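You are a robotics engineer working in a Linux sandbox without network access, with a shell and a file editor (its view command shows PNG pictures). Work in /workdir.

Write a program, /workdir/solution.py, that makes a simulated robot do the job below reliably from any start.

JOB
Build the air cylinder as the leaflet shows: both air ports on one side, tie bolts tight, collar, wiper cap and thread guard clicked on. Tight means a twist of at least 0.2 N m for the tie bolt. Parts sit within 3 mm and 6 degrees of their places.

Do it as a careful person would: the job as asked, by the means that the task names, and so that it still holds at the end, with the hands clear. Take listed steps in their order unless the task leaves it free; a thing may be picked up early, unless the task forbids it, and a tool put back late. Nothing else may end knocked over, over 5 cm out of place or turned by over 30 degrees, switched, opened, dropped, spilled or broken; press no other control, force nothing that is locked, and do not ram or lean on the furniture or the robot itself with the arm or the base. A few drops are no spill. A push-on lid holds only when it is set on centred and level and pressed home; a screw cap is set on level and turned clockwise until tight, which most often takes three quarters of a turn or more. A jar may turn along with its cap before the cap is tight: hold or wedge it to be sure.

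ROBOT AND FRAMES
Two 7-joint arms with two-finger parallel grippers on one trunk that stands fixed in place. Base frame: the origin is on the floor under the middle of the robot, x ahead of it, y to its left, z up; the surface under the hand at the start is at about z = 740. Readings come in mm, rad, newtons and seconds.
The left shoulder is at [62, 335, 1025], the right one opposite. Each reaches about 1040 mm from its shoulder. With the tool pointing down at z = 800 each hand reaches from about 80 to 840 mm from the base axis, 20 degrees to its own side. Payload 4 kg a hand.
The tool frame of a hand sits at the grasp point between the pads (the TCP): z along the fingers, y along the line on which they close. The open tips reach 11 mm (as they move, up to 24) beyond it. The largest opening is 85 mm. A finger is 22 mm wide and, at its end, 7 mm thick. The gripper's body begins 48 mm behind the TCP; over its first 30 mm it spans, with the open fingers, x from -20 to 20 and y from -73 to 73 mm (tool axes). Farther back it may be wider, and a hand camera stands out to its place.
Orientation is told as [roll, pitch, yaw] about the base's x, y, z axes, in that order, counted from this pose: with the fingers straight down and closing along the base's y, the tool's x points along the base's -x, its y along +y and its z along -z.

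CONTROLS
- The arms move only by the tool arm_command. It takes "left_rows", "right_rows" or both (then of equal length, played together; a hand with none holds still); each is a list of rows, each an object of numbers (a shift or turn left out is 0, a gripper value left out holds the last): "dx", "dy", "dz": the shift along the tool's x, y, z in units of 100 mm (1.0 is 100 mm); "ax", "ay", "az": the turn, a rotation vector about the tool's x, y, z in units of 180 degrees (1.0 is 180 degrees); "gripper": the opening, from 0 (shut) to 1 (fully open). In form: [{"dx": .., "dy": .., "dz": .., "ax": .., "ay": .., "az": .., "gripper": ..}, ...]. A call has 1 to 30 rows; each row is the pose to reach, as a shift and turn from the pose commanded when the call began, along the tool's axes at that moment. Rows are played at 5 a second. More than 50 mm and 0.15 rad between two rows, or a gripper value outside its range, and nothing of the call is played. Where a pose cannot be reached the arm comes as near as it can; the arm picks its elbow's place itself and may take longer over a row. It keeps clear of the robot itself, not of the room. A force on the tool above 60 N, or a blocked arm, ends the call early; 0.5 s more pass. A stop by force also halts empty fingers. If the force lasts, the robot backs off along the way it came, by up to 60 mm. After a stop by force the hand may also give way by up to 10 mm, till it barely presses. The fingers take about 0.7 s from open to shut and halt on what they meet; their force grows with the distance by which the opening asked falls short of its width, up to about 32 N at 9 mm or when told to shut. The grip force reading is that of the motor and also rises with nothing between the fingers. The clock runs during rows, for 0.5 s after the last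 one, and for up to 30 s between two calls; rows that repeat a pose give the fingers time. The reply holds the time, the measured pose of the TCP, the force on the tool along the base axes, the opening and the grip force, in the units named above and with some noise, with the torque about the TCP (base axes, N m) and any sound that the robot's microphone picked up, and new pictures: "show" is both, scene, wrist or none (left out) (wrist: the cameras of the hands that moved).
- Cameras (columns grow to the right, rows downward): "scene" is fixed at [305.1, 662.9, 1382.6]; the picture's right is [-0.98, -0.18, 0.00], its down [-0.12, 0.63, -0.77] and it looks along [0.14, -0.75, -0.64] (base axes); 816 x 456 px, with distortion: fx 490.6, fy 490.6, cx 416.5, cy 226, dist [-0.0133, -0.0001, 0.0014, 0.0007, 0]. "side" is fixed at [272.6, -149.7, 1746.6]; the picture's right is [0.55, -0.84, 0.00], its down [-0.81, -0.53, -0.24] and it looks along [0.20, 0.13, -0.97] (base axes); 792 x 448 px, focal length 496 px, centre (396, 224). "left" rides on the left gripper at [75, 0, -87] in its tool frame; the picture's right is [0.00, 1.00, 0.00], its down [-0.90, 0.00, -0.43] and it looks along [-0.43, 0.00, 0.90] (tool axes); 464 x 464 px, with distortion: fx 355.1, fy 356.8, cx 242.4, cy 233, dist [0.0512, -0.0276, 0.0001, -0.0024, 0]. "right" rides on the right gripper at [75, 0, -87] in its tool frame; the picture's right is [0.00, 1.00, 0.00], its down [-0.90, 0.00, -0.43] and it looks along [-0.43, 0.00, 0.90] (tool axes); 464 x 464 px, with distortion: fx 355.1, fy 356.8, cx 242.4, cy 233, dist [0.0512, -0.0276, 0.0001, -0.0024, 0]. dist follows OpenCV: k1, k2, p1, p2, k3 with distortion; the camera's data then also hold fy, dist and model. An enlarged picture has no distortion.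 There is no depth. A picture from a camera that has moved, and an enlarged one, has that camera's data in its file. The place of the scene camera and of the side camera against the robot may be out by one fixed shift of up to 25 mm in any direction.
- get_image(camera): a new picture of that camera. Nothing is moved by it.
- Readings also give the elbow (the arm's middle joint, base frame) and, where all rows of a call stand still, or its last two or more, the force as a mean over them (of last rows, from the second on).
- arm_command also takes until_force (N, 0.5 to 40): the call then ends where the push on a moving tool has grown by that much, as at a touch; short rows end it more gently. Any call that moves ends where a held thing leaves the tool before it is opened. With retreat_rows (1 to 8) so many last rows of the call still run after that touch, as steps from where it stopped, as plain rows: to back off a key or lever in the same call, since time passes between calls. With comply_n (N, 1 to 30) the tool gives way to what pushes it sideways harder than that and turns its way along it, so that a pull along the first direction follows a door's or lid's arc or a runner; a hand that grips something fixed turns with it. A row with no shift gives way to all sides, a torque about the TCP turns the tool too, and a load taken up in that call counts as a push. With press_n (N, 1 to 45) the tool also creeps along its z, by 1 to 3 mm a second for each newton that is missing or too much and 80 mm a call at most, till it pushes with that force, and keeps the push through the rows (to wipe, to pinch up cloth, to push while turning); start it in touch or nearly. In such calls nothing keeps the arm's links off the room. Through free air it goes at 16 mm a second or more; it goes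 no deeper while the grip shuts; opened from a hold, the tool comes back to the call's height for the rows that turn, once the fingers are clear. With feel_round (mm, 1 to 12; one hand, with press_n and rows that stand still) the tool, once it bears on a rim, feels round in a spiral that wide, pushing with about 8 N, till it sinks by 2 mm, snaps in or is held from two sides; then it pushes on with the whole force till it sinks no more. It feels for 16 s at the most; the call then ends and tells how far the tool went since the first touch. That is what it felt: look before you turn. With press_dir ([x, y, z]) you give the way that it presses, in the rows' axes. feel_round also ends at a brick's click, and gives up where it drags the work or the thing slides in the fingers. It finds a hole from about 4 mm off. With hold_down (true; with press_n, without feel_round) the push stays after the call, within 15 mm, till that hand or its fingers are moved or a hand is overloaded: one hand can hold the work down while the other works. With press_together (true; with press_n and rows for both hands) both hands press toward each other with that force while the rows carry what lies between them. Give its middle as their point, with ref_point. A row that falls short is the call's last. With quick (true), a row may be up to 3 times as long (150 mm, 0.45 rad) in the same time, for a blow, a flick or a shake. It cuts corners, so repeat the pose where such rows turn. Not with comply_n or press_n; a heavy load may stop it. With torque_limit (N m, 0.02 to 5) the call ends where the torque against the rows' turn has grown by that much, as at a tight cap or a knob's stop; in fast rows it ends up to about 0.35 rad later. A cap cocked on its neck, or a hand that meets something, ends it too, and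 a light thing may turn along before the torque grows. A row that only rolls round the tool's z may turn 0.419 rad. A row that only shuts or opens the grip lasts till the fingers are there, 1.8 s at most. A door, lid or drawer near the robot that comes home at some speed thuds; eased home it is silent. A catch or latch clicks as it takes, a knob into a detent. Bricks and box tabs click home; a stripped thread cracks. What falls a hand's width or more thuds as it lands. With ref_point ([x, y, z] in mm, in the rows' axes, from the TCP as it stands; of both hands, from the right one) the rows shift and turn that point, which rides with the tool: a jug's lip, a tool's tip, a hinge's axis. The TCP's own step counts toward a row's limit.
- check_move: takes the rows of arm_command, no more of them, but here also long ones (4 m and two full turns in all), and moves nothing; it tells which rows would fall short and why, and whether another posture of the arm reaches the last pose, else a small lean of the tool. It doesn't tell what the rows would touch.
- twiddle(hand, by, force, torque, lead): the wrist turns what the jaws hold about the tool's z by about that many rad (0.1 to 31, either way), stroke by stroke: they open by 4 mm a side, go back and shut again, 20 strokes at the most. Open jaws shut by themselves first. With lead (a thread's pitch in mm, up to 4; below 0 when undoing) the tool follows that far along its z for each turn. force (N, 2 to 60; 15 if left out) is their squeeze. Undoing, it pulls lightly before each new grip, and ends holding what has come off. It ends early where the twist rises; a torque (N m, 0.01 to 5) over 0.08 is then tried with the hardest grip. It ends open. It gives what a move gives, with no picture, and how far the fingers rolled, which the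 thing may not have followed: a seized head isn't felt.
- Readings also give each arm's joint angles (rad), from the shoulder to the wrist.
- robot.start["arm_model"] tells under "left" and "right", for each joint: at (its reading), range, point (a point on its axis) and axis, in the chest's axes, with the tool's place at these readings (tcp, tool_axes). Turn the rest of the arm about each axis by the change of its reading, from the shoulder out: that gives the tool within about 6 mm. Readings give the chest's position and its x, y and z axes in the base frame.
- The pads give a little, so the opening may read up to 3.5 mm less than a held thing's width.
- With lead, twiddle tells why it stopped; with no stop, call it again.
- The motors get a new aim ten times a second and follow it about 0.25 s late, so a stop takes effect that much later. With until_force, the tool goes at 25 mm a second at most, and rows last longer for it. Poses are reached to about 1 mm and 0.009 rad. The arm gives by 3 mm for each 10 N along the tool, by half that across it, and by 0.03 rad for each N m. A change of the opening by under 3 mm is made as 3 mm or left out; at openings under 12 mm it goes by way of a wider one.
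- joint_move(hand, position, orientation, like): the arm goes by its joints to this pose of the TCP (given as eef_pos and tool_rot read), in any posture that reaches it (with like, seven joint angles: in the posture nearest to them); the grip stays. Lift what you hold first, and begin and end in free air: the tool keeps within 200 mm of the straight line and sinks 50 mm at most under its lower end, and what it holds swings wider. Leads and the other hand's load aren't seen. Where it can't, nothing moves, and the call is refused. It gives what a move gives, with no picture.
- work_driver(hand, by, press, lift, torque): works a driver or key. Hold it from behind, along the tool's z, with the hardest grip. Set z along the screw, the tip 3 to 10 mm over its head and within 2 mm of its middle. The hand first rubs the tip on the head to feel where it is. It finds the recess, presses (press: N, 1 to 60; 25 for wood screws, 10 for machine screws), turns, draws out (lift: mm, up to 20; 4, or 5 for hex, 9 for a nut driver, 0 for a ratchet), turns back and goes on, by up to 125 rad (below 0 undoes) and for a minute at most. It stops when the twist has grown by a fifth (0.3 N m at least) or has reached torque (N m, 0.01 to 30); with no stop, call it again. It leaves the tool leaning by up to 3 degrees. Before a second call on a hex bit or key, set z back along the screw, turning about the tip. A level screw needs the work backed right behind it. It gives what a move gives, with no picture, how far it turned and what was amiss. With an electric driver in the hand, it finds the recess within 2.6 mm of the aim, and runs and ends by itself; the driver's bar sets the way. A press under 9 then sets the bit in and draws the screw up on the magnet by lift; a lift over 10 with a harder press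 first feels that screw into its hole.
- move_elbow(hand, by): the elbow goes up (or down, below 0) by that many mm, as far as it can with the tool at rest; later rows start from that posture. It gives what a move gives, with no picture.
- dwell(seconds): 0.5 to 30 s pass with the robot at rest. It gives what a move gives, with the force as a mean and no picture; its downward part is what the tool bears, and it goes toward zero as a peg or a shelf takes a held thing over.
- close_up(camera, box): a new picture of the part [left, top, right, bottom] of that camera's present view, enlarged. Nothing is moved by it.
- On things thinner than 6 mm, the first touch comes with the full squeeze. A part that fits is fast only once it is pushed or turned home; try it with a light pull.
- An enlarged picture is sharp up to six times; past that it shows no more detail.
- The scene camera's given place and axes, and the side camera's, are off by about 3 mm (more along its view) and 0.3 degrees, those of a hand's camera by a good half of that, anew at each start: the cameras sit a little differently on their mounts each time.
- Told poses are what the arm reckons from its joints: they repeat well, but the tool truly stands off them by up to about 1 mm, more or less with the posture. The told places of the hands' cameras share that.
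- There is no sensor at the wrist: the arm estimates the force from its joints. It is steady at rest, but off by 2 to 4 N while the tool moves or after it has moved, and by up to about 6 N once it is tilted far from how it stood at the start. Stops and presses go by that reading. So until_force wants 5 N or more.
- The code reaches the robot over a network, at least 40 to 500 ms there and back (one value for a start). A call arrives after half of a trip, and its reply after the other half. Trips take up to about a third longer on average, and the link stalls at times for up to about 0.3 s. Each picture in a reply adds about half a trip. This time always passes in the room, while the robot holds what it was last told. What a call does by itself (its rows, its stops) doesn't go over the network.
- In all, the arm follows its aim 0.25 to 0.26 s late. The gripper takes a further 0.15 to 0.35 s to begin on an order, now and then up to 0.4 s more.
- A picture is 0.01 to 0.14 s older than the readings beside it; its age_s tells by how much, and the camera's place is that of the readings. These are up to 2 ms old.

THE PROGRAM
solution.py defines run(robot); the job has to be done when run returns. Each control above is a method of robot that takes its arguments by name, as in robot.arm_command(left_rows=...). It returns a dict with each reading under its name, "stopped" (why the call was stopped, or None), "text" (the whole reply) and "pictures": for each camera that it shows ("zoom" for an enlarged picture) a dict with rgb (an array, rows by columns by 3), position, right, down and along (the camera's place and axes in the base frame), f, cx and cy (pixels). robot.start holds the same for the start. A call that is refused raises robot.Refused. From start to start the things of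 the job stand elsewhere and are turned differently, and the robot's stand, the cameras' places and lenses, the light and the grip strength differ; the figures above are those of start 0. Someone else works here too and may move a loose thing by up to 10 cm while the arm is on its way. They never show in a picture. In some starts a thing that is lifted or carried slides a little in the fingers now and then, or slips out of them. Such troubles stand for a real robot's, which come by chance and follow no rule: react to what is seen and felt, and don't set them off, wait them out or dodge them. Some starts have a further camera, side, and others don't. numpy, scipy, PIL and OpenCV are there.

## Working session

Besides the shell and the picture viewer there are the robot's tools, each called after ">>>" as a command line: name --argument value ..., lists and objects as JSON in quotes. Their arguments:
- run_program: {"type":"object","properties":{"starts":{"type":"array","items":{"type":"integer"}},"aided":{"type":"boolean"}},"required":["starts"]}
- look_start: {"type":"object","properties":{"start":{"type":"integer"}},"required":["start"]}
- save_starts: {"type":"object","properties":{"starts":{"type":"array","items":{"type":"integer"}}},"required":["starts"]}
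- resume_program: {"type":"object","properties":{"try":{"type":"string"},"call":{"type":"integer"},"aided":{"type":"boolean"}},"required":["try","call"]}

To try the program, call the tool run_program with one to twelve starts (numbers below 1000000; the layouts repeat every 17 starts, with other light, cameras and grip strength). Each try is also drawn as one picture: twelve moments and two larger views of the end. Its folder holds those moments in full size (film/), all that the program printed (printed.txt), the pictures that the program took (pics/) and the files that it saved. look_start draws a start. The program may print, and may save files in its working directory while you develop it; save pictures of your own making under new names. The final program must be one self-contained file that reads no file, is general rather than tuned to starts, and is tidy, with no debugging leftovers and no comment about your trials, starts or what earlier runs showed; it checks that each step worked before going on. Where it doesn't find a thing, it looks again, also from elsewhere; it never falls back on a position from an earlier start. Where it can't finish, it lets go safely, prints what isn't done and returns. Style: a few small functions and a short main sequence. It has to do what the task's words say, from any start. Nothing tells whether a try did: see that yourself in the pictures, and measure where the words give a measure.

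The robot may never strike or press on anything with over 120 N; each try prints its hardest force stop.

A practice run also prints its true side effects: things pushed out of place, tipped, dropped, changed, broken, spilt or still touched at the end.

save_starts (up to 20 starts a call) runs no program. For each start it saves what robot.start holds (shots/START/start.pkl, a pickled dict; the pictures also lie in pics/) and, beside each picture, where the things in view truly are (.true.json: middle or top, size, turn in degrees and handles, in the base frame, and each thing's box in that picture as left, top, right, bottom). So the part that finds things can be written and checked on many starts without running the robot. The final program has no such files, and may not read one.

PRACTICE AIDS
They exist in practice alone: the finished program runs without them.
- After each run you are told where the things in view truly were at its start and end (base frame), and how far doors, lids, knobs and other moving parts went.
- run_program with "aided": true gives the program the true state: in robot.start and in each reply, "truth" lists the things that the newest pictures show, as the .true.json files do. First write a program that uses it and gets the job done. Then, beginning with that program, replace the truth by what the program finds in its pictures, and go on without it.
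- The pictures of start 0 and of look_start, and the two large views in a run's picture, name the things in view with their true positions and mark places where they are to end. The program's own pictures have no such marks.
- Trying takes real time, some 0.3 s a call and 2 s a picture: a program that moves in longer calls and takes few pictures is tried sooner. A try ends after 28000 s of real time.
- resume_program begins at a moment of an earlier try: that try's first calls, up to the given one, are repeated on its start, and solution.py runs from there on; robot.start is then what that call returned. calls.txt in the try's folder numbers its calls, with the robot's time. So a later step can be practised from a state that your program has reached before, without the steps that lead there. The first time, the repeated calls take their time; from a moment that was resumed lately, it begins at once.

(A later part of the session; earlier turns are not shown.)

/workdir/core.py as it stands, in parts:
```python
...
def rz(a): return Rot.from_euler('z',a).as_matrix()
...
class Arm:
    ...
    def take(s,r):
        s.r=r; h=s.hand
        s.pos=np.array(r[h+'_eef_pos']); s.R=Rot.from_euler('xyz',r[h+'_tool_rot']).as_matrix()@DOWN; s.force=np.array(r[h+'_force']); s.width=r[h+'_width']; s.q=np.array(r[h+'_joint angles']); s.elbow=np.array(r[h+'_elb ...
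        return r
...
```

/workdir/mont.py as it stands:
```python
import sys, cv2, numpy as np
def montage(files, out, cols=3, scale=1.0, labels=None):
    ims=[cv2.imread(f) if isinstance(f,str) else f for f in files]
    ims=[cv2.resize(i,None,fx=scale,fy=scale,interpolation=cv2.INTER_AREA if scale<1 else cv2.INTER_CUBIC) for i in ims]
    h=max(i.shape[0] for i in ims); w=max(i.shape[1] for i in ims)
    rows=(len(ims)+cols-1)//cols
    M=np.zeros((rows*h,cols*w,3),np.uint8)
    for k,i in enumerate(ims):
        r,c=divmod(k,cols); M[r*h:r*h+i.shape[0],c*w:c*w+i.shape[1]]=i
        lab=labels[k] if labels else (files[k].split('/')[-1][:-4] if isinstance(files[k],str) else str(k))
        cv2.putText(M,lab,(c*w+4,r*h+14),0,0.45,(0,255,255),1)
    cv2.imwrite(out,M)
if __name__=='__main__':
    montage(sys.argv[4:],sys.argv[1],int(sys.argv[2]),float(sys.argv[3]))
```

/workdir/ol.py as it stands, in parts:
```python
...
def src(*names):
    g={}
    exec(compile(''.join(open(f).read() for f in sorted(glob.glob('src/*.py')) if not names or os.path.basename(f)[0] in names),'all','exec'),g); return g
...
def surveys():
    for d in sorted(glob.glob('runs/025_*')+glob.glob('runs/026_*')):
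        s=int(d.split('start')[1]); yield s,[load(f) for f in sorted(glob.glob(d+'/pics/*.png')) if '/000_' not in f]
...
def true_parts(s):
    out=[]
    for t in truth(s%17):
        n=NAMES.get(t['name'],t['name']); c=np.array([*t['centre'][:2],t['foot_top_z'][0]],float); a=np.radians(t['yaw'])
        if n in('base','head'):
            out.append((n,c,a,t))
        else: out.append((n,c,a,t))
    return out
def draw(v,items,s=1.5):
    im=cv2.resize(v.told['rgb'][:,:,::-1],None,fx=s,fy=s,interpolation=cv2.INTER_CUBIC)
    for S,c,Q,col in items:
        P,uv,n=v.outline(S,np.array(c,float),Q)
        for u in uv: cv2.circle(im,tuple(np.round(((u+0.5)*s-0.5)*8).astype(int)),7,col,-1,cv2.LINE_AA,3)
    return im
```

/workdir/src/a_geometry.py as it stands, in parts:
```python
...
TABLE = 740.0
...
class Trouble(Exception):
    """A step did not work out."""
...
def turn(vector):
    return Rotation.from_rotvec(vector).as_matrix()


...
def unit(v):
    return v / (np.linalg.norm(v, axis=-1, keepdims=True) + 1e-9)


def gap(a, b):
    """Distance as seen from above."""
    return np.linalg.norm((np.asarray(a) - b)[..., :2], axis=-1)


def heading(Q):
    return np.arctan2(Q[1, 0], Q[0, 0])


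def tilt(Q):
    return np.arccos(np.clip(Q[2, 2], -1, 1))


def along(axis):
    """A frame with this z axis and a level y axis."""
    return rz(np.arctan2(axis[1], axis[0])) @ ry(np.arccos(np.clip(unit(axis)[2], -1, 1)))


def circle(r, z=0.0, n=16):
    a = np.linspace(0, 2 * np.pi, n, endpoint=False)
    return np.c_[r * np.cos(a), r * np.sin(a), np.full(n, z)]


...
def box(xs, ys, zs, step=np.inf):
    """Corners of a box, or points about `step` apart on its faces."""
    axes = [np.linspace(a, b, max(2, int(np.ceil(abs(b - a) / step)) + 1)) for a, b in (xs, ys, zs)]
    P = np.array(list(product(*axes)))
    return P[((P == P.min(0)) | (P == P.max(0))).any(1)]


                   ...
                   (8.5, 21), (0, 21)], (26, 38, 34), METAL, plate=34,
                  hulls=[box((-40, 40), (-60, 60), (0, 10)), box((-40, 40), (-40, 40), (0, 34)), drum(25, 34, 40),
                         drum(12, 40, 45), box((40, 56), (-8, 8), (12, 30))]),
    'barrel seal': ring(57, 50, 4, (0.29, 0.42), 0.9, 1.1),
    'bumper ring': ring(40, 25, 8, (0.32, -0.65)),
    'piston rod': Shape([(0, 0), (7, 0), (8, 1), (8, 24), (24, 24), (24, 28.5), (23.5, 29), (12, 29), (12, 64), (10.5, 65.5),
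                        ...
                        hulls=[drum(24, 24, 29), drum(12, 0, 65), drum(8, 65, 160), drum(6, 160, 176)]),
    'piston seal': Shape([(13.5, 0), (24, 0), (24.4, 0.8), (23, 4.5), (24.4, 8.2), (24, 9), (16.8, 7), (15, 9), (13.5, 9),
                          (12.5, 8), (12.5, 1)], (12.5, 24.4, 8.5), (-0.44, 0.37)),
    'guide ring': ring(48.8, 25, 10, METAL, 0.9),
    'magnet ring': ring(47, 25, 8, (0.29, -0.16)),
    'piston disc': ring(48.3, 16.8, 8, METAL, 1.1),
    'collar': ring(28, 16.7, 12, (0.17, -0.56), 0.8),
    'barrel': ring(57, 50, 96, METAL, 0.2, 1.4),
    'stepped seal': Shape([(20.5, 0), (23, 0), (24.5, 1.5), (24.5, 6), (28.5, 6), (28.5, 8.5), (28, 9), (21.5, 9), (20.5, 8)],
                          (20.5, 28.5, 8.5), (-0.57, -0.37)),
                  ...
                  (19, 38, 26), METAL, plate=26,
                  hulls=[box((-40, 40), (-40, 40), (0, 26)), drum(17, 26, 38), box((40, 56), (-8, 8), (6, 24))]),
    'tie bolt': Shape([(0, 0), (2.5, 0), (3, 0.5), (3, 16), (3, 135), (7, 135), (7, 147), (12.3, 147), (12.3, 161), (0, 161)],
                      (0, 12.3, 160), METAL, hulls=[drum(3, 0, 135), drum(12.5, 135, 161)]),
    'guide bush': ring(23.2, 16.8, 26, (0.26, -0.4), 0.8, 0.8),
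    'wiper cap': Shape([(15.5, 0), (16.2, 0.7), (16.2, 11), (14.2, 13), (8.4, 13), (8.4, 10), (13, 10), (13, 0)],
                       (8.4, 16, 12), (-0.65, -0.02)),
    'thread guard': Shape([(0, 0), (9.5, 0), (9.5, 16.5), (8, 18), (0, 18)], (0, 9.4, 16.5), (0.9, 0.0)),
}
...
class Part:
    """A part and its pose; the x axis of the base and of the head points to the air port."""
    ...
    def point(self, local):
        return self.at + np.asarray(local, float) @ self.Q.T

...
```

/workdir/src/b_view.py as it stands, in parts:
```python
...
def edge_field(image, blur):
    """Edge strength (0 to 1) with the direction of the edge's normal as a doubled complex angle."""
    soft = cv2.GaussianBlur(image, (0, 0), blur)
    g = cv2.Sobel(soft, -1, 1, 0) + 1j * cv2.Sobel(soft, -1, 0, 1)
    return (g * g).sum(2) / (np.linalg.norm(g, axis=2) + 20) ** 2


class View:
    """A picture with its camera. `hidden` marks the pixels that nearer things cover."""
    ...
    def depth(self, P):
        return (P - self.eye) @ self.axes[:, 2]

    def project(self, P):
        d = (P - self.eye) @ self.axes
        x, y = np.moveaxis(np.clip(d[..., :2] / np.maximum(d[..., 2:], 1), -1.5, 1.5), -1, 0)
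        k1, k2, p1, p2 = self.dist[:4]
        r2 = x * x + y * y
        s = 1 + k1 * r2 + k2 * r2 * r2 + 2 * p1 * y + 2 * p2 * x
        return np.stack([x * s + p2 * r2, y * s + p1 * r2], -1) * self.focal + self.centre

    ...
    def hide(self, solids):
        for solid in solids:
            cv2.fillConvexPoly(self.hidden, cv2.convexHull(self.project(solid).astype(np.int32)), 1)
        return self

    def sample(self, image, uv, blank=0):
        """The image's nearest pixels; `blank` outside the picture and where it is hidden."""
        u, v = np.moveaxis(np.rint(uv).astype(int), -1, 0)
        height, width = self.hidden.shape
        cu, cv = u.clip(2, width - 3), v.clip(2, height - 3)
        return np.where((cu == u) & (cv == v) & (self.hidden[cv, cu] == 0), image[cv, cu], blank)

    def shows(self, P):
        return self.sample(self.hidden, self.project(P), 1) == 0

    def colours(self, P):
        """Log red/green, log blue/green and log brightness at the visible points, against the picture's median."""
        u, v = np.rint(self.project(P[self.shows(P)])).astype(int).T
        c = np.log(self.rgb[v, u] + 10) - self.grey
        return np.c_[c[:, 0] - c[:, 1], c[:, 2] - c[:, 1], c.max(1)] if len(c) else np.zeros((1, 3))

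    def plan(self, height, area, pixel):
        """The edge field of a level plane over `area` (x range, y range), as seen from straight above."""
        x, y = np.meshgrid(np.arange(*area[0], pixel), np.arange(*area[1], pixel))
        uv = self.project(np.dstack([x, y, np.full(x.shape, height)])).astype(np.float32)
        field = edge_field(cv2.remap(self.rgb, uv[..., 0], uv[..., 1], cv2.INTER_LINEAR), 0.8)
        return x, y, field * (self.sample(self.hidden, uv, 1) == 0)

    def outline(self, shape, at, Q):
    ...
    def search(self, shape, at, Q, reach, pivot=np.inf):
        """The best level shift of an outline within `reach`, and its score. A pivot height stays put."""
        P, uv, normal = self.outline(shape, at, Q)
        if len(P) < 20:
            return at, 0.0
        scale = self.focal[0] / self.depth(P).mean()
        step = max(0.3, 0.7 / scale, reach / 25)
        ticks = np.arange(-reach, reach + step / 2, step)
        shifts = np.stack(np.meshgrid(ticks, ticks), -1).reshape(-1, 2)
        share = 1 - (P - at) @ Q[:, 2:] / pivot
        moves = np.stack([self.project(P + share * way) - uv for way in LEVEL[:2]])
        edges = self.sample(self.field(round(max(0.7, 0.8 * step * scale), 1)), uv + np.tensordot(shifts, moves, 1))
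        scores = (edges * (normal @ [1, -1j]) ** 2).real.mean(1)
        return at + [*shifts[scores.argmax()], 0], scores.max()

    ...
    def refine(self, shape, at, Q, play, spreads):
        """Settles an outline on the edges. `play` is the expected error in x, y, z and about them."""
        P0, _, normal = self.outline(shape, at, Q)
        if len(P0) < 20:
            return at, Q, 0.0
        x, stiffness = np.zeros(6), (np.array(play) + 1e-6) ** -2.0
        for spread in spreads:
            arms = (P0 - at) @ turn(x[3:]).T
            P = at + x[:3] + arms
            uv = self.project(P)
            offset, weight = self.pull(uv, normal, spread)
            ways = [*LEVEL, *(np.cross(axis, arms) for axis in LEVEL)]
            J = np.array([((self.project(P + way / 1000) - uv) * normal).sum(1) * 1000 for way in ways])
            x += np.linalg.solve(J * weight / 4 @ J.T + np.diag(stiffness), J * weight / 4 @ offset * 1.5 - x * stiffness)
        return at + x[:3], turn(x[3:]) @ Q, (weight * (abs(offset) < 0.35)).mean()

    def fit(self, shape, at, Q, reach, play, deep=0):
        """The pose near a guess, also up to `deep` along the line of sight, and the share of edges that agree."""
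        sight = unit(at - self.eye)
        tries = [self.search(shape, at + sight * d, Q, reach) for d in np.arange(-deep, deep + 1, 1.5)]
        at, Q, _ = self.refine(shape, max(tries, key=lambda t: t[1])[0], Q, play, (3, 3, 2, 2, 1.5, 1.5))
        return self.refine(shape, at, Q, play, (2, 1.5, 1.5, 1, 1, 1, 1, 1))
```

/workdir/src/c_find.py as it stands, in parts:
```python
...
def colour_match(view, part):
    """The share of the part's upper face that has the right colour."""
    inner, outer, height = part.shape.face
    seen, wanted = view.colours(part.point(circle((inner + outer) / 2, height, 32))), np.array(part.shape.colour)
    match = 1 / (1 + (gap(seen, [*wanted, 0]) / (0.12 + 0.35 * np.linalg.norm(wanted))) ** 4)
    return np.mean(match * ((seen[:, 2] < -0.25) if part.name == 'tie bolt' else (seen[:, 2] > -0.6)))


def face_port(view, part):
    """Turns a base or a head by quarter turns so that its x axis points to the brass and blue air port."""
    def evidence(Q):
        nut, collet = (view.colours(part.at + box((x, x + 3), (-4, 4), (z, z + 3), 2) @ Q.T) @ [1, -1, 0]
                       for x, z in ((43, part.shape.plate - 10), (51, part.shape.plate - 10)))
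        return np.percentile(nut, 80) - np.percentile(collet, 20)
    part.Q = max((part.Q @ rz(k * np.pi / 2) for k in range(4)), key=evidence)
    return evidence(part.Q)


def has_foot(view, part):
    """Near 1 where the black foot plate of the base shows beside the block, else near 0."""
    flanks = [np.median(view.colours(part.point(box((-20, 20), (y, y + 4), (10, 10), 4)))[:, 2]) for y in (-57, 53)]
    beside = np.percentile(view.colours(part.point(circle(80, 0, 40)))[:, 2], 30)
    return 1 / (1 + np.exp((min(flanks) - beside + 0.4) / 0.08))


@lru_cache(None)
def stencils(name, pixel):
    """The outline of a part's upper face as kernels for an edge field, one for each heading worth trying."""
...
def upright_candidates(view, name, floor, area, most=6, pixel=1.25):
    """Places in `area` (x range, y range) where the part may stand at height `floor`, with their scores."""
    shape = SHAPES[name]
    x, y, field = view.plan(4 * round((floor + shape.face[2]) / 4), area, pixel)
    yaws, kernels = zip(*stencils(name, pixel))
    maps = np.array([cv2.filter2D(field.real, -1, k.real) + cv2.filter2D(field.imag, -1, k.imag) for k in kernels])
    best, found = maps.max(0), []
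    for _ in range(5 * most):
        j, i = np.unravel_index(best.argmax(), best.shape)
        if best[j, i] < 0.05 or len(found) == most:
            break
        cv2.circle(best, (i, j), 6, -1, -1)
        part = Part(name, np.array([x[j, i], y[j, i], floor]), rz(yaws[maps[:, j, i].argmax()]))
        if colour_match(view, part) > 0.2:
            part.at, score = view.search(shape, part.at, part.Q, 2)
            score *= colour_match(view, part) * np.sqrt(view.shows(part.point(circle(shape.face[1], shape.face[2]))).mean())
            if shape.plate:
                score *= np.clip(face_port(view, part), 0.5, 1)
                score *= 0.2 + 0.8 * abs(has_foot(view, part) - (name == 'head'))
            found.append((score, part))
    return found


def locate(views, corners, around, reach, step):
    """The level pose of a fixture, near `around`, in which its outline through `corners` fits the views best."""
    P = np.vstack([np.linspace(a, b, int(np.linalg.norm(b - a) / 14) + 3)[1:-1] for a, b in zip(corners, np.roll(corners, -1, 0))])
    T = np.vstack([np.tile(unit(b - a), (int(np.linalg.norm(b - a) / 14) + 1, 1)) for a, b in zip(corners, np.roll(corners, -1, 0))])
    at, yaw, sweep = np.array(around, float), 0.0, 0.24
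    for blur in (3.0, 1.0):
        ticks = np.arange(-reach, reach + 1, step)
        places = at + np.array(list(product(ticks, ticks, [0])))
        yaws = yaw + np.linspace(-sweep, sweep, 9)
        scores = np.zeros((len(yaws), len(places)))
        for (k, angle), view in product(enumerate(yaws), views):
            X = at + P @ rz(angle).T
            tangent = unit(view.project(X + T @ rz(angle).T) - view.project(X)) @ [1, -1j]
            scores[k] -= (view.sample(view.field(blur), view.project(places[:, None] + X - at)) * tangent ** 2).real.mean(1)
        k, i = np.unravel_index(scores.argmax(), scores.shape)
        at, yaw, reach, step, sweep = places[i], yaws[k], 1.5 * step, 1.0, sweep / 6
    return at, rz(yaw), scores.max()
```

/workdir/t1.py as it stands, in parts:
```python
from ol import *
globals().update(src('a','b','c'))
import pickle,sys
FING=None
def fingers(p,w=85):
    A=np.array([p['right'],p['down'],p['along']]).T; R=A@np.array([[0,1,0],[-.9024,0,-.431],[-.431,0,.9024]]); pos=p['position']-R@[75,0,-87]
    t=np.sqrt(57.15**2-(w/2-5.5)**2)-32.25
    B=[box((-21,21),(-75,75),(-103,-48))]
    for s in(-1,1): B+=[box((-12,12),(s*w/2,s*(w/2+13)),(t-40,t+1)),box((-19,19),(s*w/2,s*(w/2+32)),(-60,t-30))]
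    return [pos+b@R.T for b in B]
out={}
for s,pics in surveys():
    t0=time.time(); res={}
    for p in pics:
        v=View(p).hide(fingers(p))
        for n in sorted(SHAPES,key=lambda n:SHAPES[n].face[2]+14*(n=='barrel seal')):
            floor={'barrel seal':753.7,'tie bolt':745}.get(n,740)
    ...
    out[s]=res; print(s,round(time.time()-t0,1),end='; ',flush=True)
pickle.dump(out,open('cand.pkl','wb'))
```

View /workdir/m1.png

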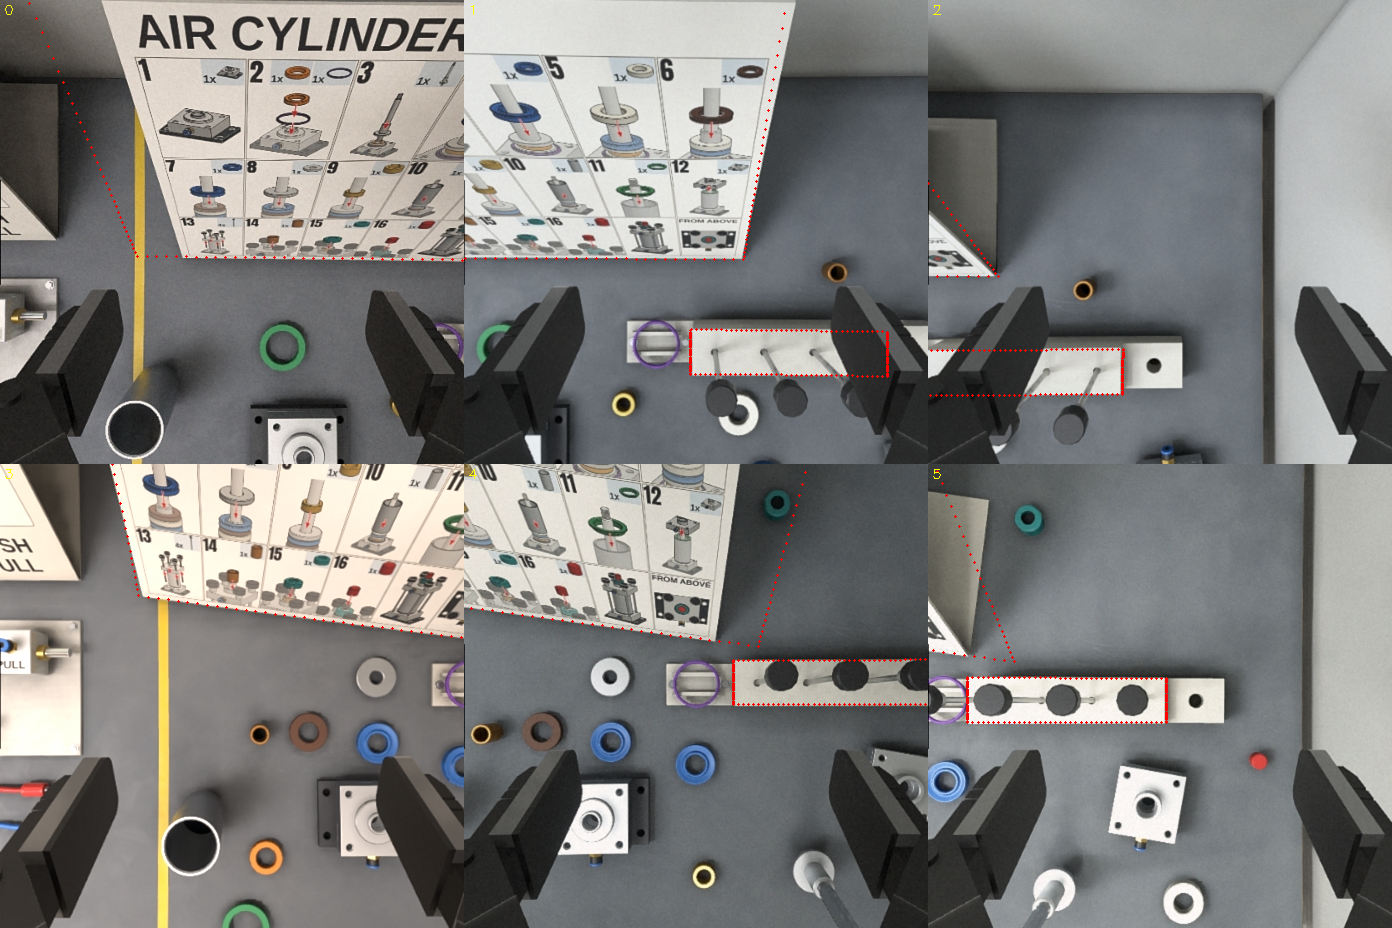

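```bash
cd /workdir && cat > t3.py <<'EOF'
from ol import *
globals().update(src('a','b','c'))
exec(open('t1.py').read().split('FING=None')[1].split('out={}')[0])
def leaf(w,sl,L): return np.array([(0,-w,1),(0,w,1),(L*np.cos(sl),w,L*np.sin(sl)),(L*np.cos(sl),-w,L*np.sin(sl))],float)
D=[]
for s,pics in surveys():
    if s in (17,19,21,25,32,27):
        T=true_parts(s); P=[c for m,c,a,t in T if m=='barrel seal'][0]; D.append(([View(p).hide(fingers(p)) for p in pics],P*[1,1,0]+[100,150,740]))
def sc(w,sl,L): return np.array([locate(V,leaf(w,np.radians(sl),L),a,48,6)[2] for V,a in D])
for w in (206,210,214): print('w',w,sc(w,55,300))
for sl in (52,55,58,61): print('sl',sl,sc(210,sl,300))
for L in (280,297,315): print('L',L,sc(210,55,L))
EOF
python t3.py
```

```text
w 206 [1.27 0.41 1.13 1.35 0.78 0.7 ]
w 210 [1.3  0.46 1.19 1.34 0.7  0.7 ]
w 214 [1.3  0.46 1.14 1.31 0.72 0.71]
sl 52 [1.23 0.46 1.13 1.29 0.71 0.68]
sl 55 [1.3  0.46 1.19 1.34 0.7  0.7 ]
sl 58 [1.39 0.44 1.22 1.5  0.78 0.77]
sl 61 [1.53 0.46 1.31 1.59 0.89 0.79]
L 280 [1.35 0.46 1.22 1.4  0.73 0.72]
L 297 [1.3  0.46 1.2  1.35 0.71 0.7 ]
L 315 [1.26 0.45 1.17 1.29 0.7  0.69]
```

```bash
cd /workdir && sed -i '/^for w in/,$d' t3.py && cat >> t3.py <<'EOF'
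for sl in (60,62,64,66): print('sl',sl,sc(210,sl,297))
for L in (270,280,290,297,305): print('L',L,sc(210,62,L))
for V,a in D: r=locate(V,leaf(210,np.radians(62),297),a,72,6); print(r[0]-a,np.degrees(heading(r[1])),r[2])
EOF
python t3.py
```

```text
sl 60 [1.54 0.46 1.32 1.64 0.88 0.79]
sl 62 [1.45 0.47 1.28 1.47 0.88 0.8 ]
sl 64 [1.33 0.44 1.21 1.31 0.81 0.78]
sl 66 [1.37 0.46 1.19 1.35 0.75 0.73]
L 270 [1.5  0.48 1.32 1.51 0.92 0.83]
L 280 [1.59 0.47 1.35 1.57 0.9  0.8 ]
L 290 [1.44 0.48 1.27 1.47 0.89 0.8 ]
L 297 [1.45 0.47 1.28 1.47 0.88 0.8 ]
L 305 [1.49 0.47 1.27 1.5  0.87 0.77]
[  4. -46.   0.] 0.0 1.4477208562598967
[-1. 74.  0.] 5.156620156177408 0.6459085969638166
[19. 23.  0.] -1.1459155902616465 1.2763288306119738
[-2. 52.  0.] -1.1459155902616465 1.4663103869689202
[-24. -30.   0.] 1.1459155902616462 0.8773158743663887
[-18.  36.   0.] -7.448451336700702 0.7981162541194706
```

```bash
cd /workdir && python - <<'EOF'
s=open('src/c_find.py').read()
a=s.index('def has_foot'); b=s.index('@lru_cache(None)\ndef stencils')
s=s[:a]+'''def dark_bore(view, part):
    """Near 1 for the through bore of the head, near 0 for the shallow socket of the base."""
    darkest = np.percentile(view.colours(part.point(np.vstack([circle(r, 25) for r in (2, 5, 8)])))[:, 2], 10)
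    return 1 / (1 + np.exp((darkest + 0.75) / 0.1))


'''+s[b:]
s=s.replace('''                score *= 0.2 + 0.8 * abs(has_foot(view, part) - (name == 'head'))
''','''            if shape.plate and floor == TABLE:
                score *= 1 - 0.6 * abs(dark_bore(view, part) - (name == 'head'))
''')
a=s.index('def locate')
s=s[:a]+'''def fallen_candidates(view, name):
    """Poses in which a long part may lie or lean on the table, from the straight edges in the picture."""
    shape, found = SHAPES[name], []
    walls = [(r, z, z2) for (r, z), (r2, z2) in zip(shape.profile, shape.profile[1:]) if r == r2 and z2 > z + 2]
    shaft, low, high = max(walls, key=lambda wall: wall[2] - wall[1])
    flanks = np.array([(side * r, z) for r, a, b in walls for z in np.arange(a + 2, b, 5) for side in (-1, 1)])
    rims = np.array([(side * r, z) for r, a, b in walls for z in (a, b) for side in (-1, 1)])
    segments = cv2.createLineSegmentDetector().detect(view.rgb.mean(2).astype(np.uint8))[0]
    for ends in [] if segments is None else segments.reshape(-1, 2, 2).astype(float):
        first, last = view.ray(ends)
        sight, across = unit(first + last), unit(np.cross(first, last))
        length = np.linalg.norm(last - first) * (view.eye[2] - TABLE) / max(-sight[2], 0.1)
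        if not 0.3 * (high - low) < length < 1.6 * shape.height or view.sample(view.hidden, ends.mean(0), 1):
            continue
        angle = np.radians(np.arange(0, 360, 3))[:, None]
        axes = np.cos(angle) * sight + np.sin(angle) * unit(last - first)
        axes = axes[(axes[:, 2] > -0.2) & (abs(axes @ sight) < 0.9)]
        lift = (np.outer(gap(axes, 0), shape.profile[:, 0]) - np.outer(axes[:, 2], shape.profile[:, 1])).max(1)
        k, station, offset = np.array(list(product(range(len(axes)), np.arange(low, high, 3), np.linspace(-shaft, shaft, 5)))).T
        axis, lift = axes[k.astype(int)], lift[k.astype(int)]
        at = view.eye + offset[:, None] * across - station[:, None] * axis
        at += sight * ((TABLE + lift - at[:, 2]) / sight[2])[:, None]
        field = view.field(1.0) * (unit(ends[1] - ends[0]) @ [1, -1j]) ** 2
        score = sum(sign * view.sample(field.real, view.project(at[:, None] + P[:, :1] * way + P[:, 1:] * axis[:, None])).sum(1)
                    for sign, P, way in ((-1, flanks, across), (1, rims, np.cross(axis, across)[:, None])))
        found.append((score.max(), Part(name, at[score.argmax()], along(axis[score.argmax()]))))
    parts = [part for _, part in sorted(found, key=lambda t: -t[0])[:5]]
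    for part in parts:
        part.at, part.Q, _ = view.refine(shape, part.at, part.Q, (3, 3, 1, 0.05, 0.05, 0.05), (2, 2, 1.5, 1.5, 1, 1))
    return [(view.search(shape, part.at, part.Q, 0.5)[1] * colour_match(view, part) ** 0.5, part) for part in parts]


def locate(views, corners, around, reach):
    """The level pose of a fixture, near `around`, in which its outline through `corners` fits the views best."""
    sides = [np.linspace(a, b, int(np.linalg.norm(b - a) / 14) + 3) for a, b in zip(corners, np.roll(corners, -1, 0))]
    P, T = np.vstack([side[1:-1] for side in sides]), np.vstack([unit(side[2:] - side[1:-1]) for side in sides])
    at, yaw = np.array(around, float), 0.0
    for reach, step, sweep, blur in ((reach, 6, 0.2, 3.0), (12, 1.5, 0.04, 1.0)):
        ticks = np.arange(-reach, reach + 1, step)
        places, yaws = at + list(product(ticks, ticks, [0])), yaw + np.linspace(-sweep, sweep, 9)
        scores = np.zeros((len(yaws), len(places)))
        for (k, angle), view in product(enumerate(yaws), views):
            X = P @ rz(angle).T
            tangent = unit(view.project(at + X + T @ rz(angle).T) - view.project(at + X)) @ [1, -1j]
            scores[k] -= (view.sample(view.field(blur), view.project(places[:, None] + X)) * tangent ** 2).real.mean(1)
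        k, i = np.unravel_index(scores.argmax(), scores.shape)
        at, yaw = places[i], yaws[k]
    return at, rz(yaw), scores.max()
'''
open('src/c_find.py','w').write(s)
EOF
cat > t3.py <<'EOF'
from ol import *
globals().update(src('a','b','c'))
exec(open('t1.py').read().split('FING=None')[1].split('out={}')[0])
ims=[]
for s,pics in surveys():
    if s in (23,33,24):
        for v in [View(p).hide(fingers(p)) for p in pics[3:]]:
            t0=time.time(); F=sorted(fallen_candidates(v,'piston rod'),key=lambda t:-t[0])
            print(s,round(time.time()-t0,1),[(round(sc,2),q.point([0,0,88]).round(),round(np.degrees(tilt(q.Q)))) for sc,q in F[:3]])
            ims.append(draw(v,[(q.shape,q.at,q.Q,(0,0,255)) for sc,q in F[:1]],1))
montage(ims,'m1.png',3,0.9)
EOF
python t3.py
```

```text
23 4.6 [(np.float64(0.25), array([847., -32., 828.]), 6), (np.float64(0.25), array([809., -73., 822.]), 24), (np.float64(0.23), array([853., -31., 828.]), 8)]
23 2.6 [(np.float64(0.21), array([ 651., -286.,  817.]), 34), (np.float64(0.17), array([ 598., -478.,  767.]), 90), (np.float64(0.16), array([ 597., -476.,  772.]), 85)]
23 3.5 [(np.float64(0.25), array([ 593., -195.,  798.]), 53), (np.float64(0.19), array([ 658., -171.,  820.]), 30), (np.float64(0.19), array([ 658., -173.,  819.]), 30)]
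24 5.5 [(np.float64(0.22), array([826.,  25., 795.]), 58), (np.float64(0.22), array([676., -31., 816.]), 35), (np.float64(0.17), array([889.,   7., 783.]), 70)]
24 2.5 [(np.float64(0.23), array([ 820., -177.,  804.]), 48), (np.float64(0.22), array([ 822., -146.,  800.]), 52), (np.float64(0.21), array([ 682., -404.,  825.]), 18)]
24 3.3 [(np.float64(0.19), array([ 660., -345.,  815.]), 36), (np.float64(0.18), array([ 663., -344.,  811.]), 42), (np.float64(0.18), array([ 660., -312.,  816.]), 36)]
33 4.9 [(np.float64(0.34), array([779., 118., 794.]), 57), (np.float64(0.29), array([780., 109., 784.]), 69), (np.float64(0.13), array([ 684., -144.,  777.]), 80)]
33 2.8 [(np.float64(0.51), array([ 812., -405.,  754.]), 97), (np.float64(0.51), array([ 812., -405.,  754.]), 97), (np.float64(0.24), array([ 597., -347.,  822.]), 26)]
33 3.4 [(np.float64(0.17), array([ 625., -280.,  796.]), 56), (np.float64(0.11), array([ 623., -239.,  801.]), 50), (np.float64(0.09), array([ 633., -283.,  777.]), 76)]
```

View /workdir/m1.png

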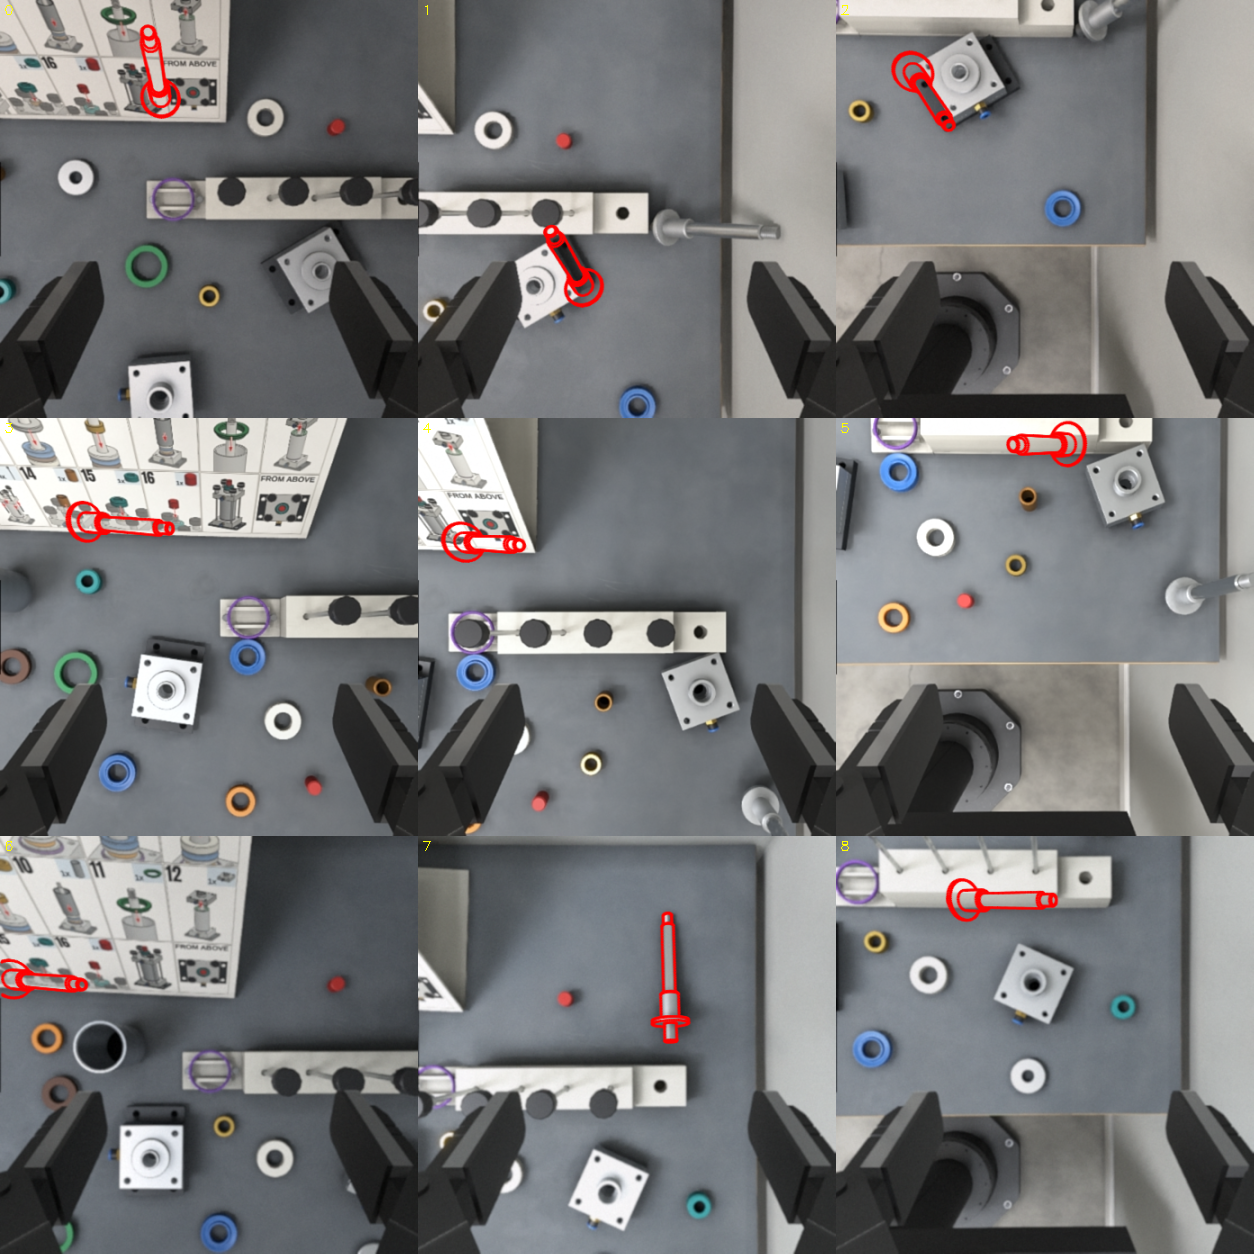

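```bash
cd /workdir && python - <<'EOF'
s=open('src/b_view.py').read()
s=s.replace('''        field = edge_field(cv2.remap(self.rgb, uv[..., 0], uv[..., 1], cv2.INTER_LINEAR), 0.8)
        return x, y, field * (self.sample(self.hidden, uv, 1) == 0)
''','''        return x, y, uv, edge_field(cv2.remap(self.rgb, uv[..., 0], uv[..., 1], cv2.INTER_LINEAR), 0.8)
''')
s=s.replace('''        for solid in solids:
            cv2.fillConvexPoly(self.hidden, cv2.convexHull(self.project(solid).astype(np.int32)), 1)
''','''        for solid in solids:
            solid = solid[self.depth(solid) > 10]
            if len(solid) > 2:
                cv2.fillConvexPoly(self.hidden, cv2.convexHull(self.project(solid).astype(np.int32)), 1)
''')
s=s.replace('''        at, Q, _ = self.refine(shape, max(tries, key=lambda t: t[1])[0], Q, play, (3, 3, 2, 2, 1.5, 1.5))
        return self.refine(shape, at, Q, play, (2, 1.5, 1.5, 1, 1, 1, 1, 1))
''','''        at, Q = self.refine(shape, max(tries, key=lambda t: t[1])[0], Q, play, (3, 3, 2, 2, 1.5, 1.5))
        at, Q = self.refine(shape, at, Q, play, (2, 1.5, 1.5, 1, 1, 1, 1, 1))
        return at, Q, self.search(shape, at, Q, 0)[1]
''').replace("and the share of edges that agree.","and its score.")
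s=s.replace("            return at, Q, 0.0\n        x, stiff","            return at, Q\n        x, stiff").replace("turn(x[3:]) @ Q, (weight * (abs(offset) < 0.35)).mean()","turn(x[3:]) @ Q")
open('src/b_view.py','w').write(s)
s=open('src/c_find.py').read()
s=s.replace("part.at, part.Q, _ = view.refine","part.at, part.Q = view.refine")
s=s.replace('''    x, y, field = view.plan(4 * round((floor + shape.face[2]) / 4), area, pixel)
''','''    area = tuple((max(low, middle - 320), min(high, middle + 320)) for (low, high), middle in zip(area, view.eye))
    if any(high - low < 60 for low, high in area):
        return []
    x, y, uv, field = view.plan(4 * round((floor + shape.face[2]) / 4), area, pixel)
    field = field * (view.sample(view.hidden, uv, 1) == 0)
''')
s=s.replace("cv2.circle(best, (i, j), 6, -1, -1)","cv2.circle(best, (i, j), int(0.6 * shape.face[1] / pixel), -1, -1)")
a=s.index("        if colour_match(view, part) > 0.2:"); b=s.index("def fallen_candidates")
s=s[:a]+'''        if colour_match(view, part) > 0.2:
            score, part = judge(view, part, 2)
            if shape.plate:
                score *= np.clip(face_port(view, part), 0.5, 1)
            if shape.plate and floor == TABLE:
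                score *= 1 - 0.6 * abs(dark_bore(view, part) - (name == 'head'))
            found.append((score, part))
    return found


'''+s[b:]
s=s.replace('''def face_port(''','''def judge(view, part, reach):
    """How well the view shows the part within `reach` of this place (0 to 1), and the part moved there."""
    at, score = view.search(part.shape, part.at, part.Q, reach)
    part = Part(part.name, at, part.Q)
    in_sight = view.shows(part.point(circle(*part.shape.face[1:]))).mean()
    return score * colour_match(view, part) * np.sqrt(in_sight), part


def face_port(''')
s=s.replace("[(view.search(shape, part.at, part.Q, 0.5)[1] * colour_match(view, part) ** 0.5, part) for part in parts]","[judge(view, part, 0.5) for part in parts]")
s=s.replace("most=6","most=4")
open('src/c_find.py','w').write(s)
s=open('src/a_geometry.py').read()
s=s.replace("box((-40, 40), (-60, 60), (0, 10)), box((-40, 40), (-40, 40), (0, 34))","box((-40, 40), (-60, 60), (0, 10), 12), box((-40, 40), (-40, 40), (0, 34))").replace("hulls=[box((-40, 40), (-40, 40), (0, 26))","hulls=[box((-40, 40), (-40, 40), (0, 26), 12)")
open('src/a_geometry.py','w').write(s)
EOF
cat > src/d_bench.py <<'EOF'


# ---------------------------------------------------------------- the bench

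MARGINS = (0, 2, 4, 8, 14, 24)
CROWDING = np.array([np.inf, 8, 4, 2, 0.8, 0.3, 0])  # cost by the number of margins that are kept
RACK_TOP = np.array([(-25, -43, 42), (25, -43, 42), (25, -267, 42), (-25, -267, 42)], float)
LEAFLET_FACE = np.array([(0, -210, 1), (0, 210, 1), (145, 210, 251), (145, -210, 251)], float)
RAILS = 13.7  # the barrel seal is laid out on two rails of this height
# Distinct colours come first, so that the grey parts are looked for among fewer things.
PLAIN_FIRST = ('barrel seal', 'stepped seal', 'piston seal', 'piston seal', 'bumper ring', 'wiper cap', 'thread guard',
               'collar', 'magnet ring', 'guide bush', 'head', 'base', 'piston disc', 'guide ring', 'barrel', 'piston rod')
LONG = ('piston rod', 'barrel', 'tie bolt', 'guide bush')


class Relief:
    """Height maps of what stands on the bench, widened by each of the margins."""
    CORNER, CELL = np.array([0, -750]), 2.0

    def __init__(self, solids):
        top = np.full((750, 600), TABLE, np.float32)
        for solid in sorted(solids, key=lambda s: s[:, 2].max()):
            cells = np.rint((solid[:, :2] - self.CORNER) / self.CELL).astype(np.int32)
            cv2.fillConvexPoly(top, cv2.convexHull(cells), float(solid[:, 2].max()))
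        self.maps = [cv2.dilate(top, cv2.getStructuringElement(cv2.MORPH_ELLIPSE, (m + 1, m + 1))) for m in MARGINS]

    def rises(self, P, slack=np.inf):
        """For each margin: how far each set of points has to go up to keep it. `slack` caps the margin below."""
        i, j = np.moveaxis(np.rint((P[..., :2] - self.CORNER) / self.CELL).astype(int), -1, 0)
        cells = j.clip(0, 749) * 600 + i.clip(0, 599)
        return np.array([(top.take(cells) + np.minimum(m, slack) - P[..., 2]).max(-1) for m, top in zip(MARGINS, self.maps)])

    def crowding(self, P, slack=np.inf):
        return CROWDING[(self.rises(P, slack) <= 0.01).sum(0)]


class Bench:
    """What stands where: the furniture, the loose parts, and the cylinder as far as it is built."""

    def __init__(self):
        self.rack = self.leaflet = None
        self.loose, self.built = [], []

    @property
    def base(self):
        return self.built[0]

    def on_rack(self, P):
        return self.rack[0] + np.asarray(P, float) @ self.rack[1].T

    def fixtures(self):
        at, Q = self.leaflet
        slabs = [at + box((x - 2, 280 - 0.8 * x), (-212, 212), (0, 1.75 * (x + 10))) @ Q.T for x in range(0, 150, 10)]
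        return slabs + [self.on_rack(box((-26, 26), ys, (0, top))) for ys, top in (((-267, -43), 42), ((-345, -267), 26))]

    def surroundings(self):
        """The stand of the barrel seal, the two walls, and the work place beyond the tape."""
        return [self.on_rack(box(*spans)) for spans in (
            ((-26, 26), (-43, 38), (0, RAILS - 1)), ((-900, 500), (-800, -457), (0, 900)), ((335, 600), (-800, 900), (0, 900)),
            ((-320, 335), (460, 900), (0, 80)), ((80, 335), (460, 900), (0, 300)))]

    def solids(self, without=None):
        return self.fixtures() + [s for part in self.loose + self.built if part is not without for s in part.solids()]

    def relief(self, without=None):
        return Relief(self.solids(without) + self.surroundings())

    def in_front_of(self, part, height):
        """What may cover a view from above onto the part at this height."""
        return [np.maximum(s, [-np.inf, -np.inf, height]) for s in self.solids(part) if s[:, 2].max() > height + 1]

    def area(self):
        corners = self.on_rack([(-345, -470, 0), (335, 450, 0)])
        return tuple(zip(*corners[:, :2]))

    def free_places(self):
        return self.on_rack(list(product(range(-280, 200, 12), range(-390, 340, 12), [0])))

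    def shift_cylinder(self, anchor, at, Q):
        """Takes the built parts along to where one of them has been seen."""
        spin, old = rz(heading(Q @ anchor.Q.T)), anchor.at.copy()
        for part in self.built:
            part.at, part.Q = np.append(at[:2], old[2]) + spin @ (part.at - old), spin @ part.Q

    def anchor(self):
        """The square part that is on top of the cylinder, by which it is located."""
        return [part for part in self.built if part.shape.plate][-1]

    def find_fixtures(self, views):
        at, Q, score = locate(views, RACK_TOP, (650, -90, TABLE), 240)
        if score < 0.8:
            raise Trouble('the bolt rack is not in sight')
        self.rack = at, Q
        self.leaflet = locate(views, LEAFLET_FACE, self.on_rack((100, 165, 0)), 90)[:2]
        self.loose = [Part('tie bolt', self.on_rack((0, -71 - 56 * k, 5)), Q) for k in range(4)]

    def find(self, views, name):
        floors = (TABLE + RAILS, TABLE) if name == 'barrel seal' else (TABLE,)
        found = [c for view in views for floor in floors for c in upright_candidates(view, name, floor, self.area())]
        if name in LONG and max((score for score, _ in found), default=0) < 0.45:
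            found += [(score + 0.15, part) for view in views for score, part in fallen_candidates(view, name)]
        score, part = max(found, key=lambda t: t[0], default=(0, None))
        return part if score > 0.4 else None

    def update(self, views):
        """Confirms the known parts, and looks for the others. Returns the names of those that are not found."""
        def claim(part):
            for view in views:
                view.hide(part.solids())

        if self.rack is None:
            self.find_fixtures(views)
        for view in views:
            view.hide(self.fixtures()[:-2])
        known, self.loose, missing = self.loose, [part for part in self.loose if part.name == 'tie bolt'], []
        for part in known:
            score, moved = max((judge(view, part, 4) for view in views), key=lambda t: t[0])
            if part.name != 'tie bolt' and score > 0.4:
                self.loose.append(moved)
        for part in self.loose + self.built:
            claim(part)
        wanted = list(PLAIN_FIRST)
        for part in self.loose + self.built:
            if part.name in wanted:
                wanted.remove(part.name)
        for name in wanted:
            part = self.find(views, name)
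            if part is None:
                missing.append(name)
            else:
                (self.built if name == 'base' else self.loose).append(part)
                claim(part)
            if name == 'barrel seal':
                for view in views:
                    view.hide(self.fixtures()[-2:])
        return missing
EOF
cat > t1.py <<'EOF'
from ol import *
G=src('a','b','c','d'); globals().update(G)
import pickle,sys
def fingers(p,w=85):
    A=np.array([p['right'],p['down'],p['along']]).T; R=A@np.array([[0,1,0],[-.9024,0,-.431],[-.431,0,.9024]]); pos=p['position']-R@[75,0,-87]
    t=np.sqrt(57.15**2-(w/2-5.5)**2)-32.25
    B=[box((-21,21),(-75,75),(-103,-48))]
    for s in(-1,1): B+=[box((-12,12),(s*w/2,s*(w/2+13)),(t-40,t+1)),box((-19,19),(s*w/2,s*(w/2+32)),(-60,t-30))]
    return [pos+b@R.T for b in B]
LOG=[]
def find(self,views,name):
    floors = (TABLE + RAILS, TABLE) if name == 'barrel seal' else (TABLE,)
    found = [c for view in views for floor in floors for c in upright_candidates(view, name, floor, self.area())]
    if name in LONG and max((score for score, _ in found), default=0) < 0.45:
        found += [(score + 0.15, part) for view in views for score, part in fallen_candidates(view, name)]
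    score, part = max(found, key=lambda t: t[0], default=(0, None))
    nxt=max([s for s,q in found if gap(q.at,part.at)>25],default=0); LOG.append(f'{name.split()[-1][:3]}{score*100:.0f}/{nxt*100:.0f}')
    return part if score > 0.4 else None
Bench.find=find
if __name__=='__main__':
  out={}
  for s,pics in surveys():
    t0=time.time(); B=Bench(); LOG.clear(); miss=B.update([View(p).hide(fingers(p)) for p in pics]); bad=[]
    for n,c,a,t in true_parts(s):
        d=min([(gap(q.point([8 if q.shape.plate else 0,0,q.shape.height/2]),c),k) for k,q in enumerate(B.loose+B.built) if q.name==n],default=(999,0))
        if d[0]>6: bad.append((n,round(d[0])))
    print(s,round(time.time()-t0),' '.join(LOG),miss,bad,flush=True)
    out[s]=(B.rack,B.leaflet,[(q.name,q.at,q.Q) for q in B.loose],[(q.name,q.at,q.Q) for q in B.built])
  pickle.dump(out,open('benches.pkl','wb'))
EOF
python t1.py
```

```text
17 12 sea66/0 sea81/0 sea72/70 sea70/10 rin68/14 cap79/0 gua77/0 col86/56 rin69/38 bus75/13 hea78/27 bas77/12 dis93/74 rin91/54 bar74/31 rod61/23 [] []
18 11 sea65/0 sea82/0 sea74/57 sea57/7 rin83/11 cap84/0 gua79/0 col88/58 rin70/36 bus82/4 hea79/24 bas54/8 dis92/78 rin92/56 bar62/43 rod67/62 [] []
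19 11 sea67/0 sea86/0 sea73/52 sea52/0 rin84/19 cap80/0 gua75/0 col88/52 rin75/43 bus78/16 hea80/33 bas59/8 dis91/72 rin87/66 bar76/52 rod58/32 [] []
20 11 sea74/0 sea82/0 sea76/76 sea76/16 rin82/16 cap81/0 gua84/0 col91/51 rin74/53 bus78/19 hea73/26 bas64/14 dis93/64 rin75/57 bar69/42 rod72/56 [] [('piston rod', 6)]
21 11 sea65/13 sea82/0 sea73/70 sea70/0 rin86/16 cap79/0 gua70/0 col87/52 rin67/31 bus73/14 hea77/25 bas66/11 dis83/75 rin93/56 bar86/46 rod64/40 [] []
22 9 sea63/11 sea81/0 sea73/71 sea71/12 rin86/16 cap80/0 gua78/0 col88/58 rin71/41 bus76/20 hea78/30 bas71/9 dis90/69 rin83/58 bar70/42 rod62/62 [] [('piston rod', 533)]
23 20 sea63/0 sea80/0 sea75/68 sea68/0 rin88/17 cap80/0 gua77/0 col88/55 rin71/34 bus77/11 hea81/28 bas68/9 dis91/73 rin89/58 bar72/40 rod62/40 [] []
24 11 sea66/12 sea83/0 sea75/74 sea74/0 rin87/17 cap82/0 gua80/0 col86/52 rin77/28 bus77/4 hea80/39 bas69/12 dis92/77 rin92/68 bar83/39 rod50/33 [] []
25 12 sea72/7 sea82/0 sea74/73 sea73/0 rin64/11 cap83/0 gua78/0 col83/58 rin75/25 bus81/6 hea82/30 bas65/13 dis93/75 rin93/54 bar76/39 rod71/43 [] []
27 12 sea65/0 sea81/0 sea74/73 sea73/0 rin89/20 cap81/0 gua76/0 col88/53 rin71/42 bus75/0 hea80/35 bas48/9 dis93/72 rin90/51 bar79/34 rod63/50 [] []
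29 12 sea66/0 sea81/0 sea78/71 sea71/0 rin90/19 cap80/0 gua83/0 col89/50 rin68/28 bus87/8 hea79/26 bas57/8 dis91/76 rin93/67 bar75/34 rod64/32 [] []
30 11 sea68/0 sea80/2 sea73/66 sea66/0 rin88/20 cap80/0 gua83/0 col90/48 rin71/35 bus77/5 hea64/32 bas65/12 dis93/74 rin93/63 bar73/32 rod61/44 [] []
32 11 sea66/0 sea84/0 sea75/74 sea74/0 rin88/13 cap73/0 gua76/0 col88/55 rin76/23 bus82/0 hea81/26 bas69/11 dis92/73 rin93/70 bar77/48 rod67/61 [] []
33 12 sea65/0 sea83/5 sea75/73 sea73/7 rin85/19 cap80/0 gua77/0 col86/50 rin74/33 bus76/27 hea79/29 bas70/9 dis92/76 rin92/59 bar72/48 rod53/27 [] [('piston rod', 475)]
```

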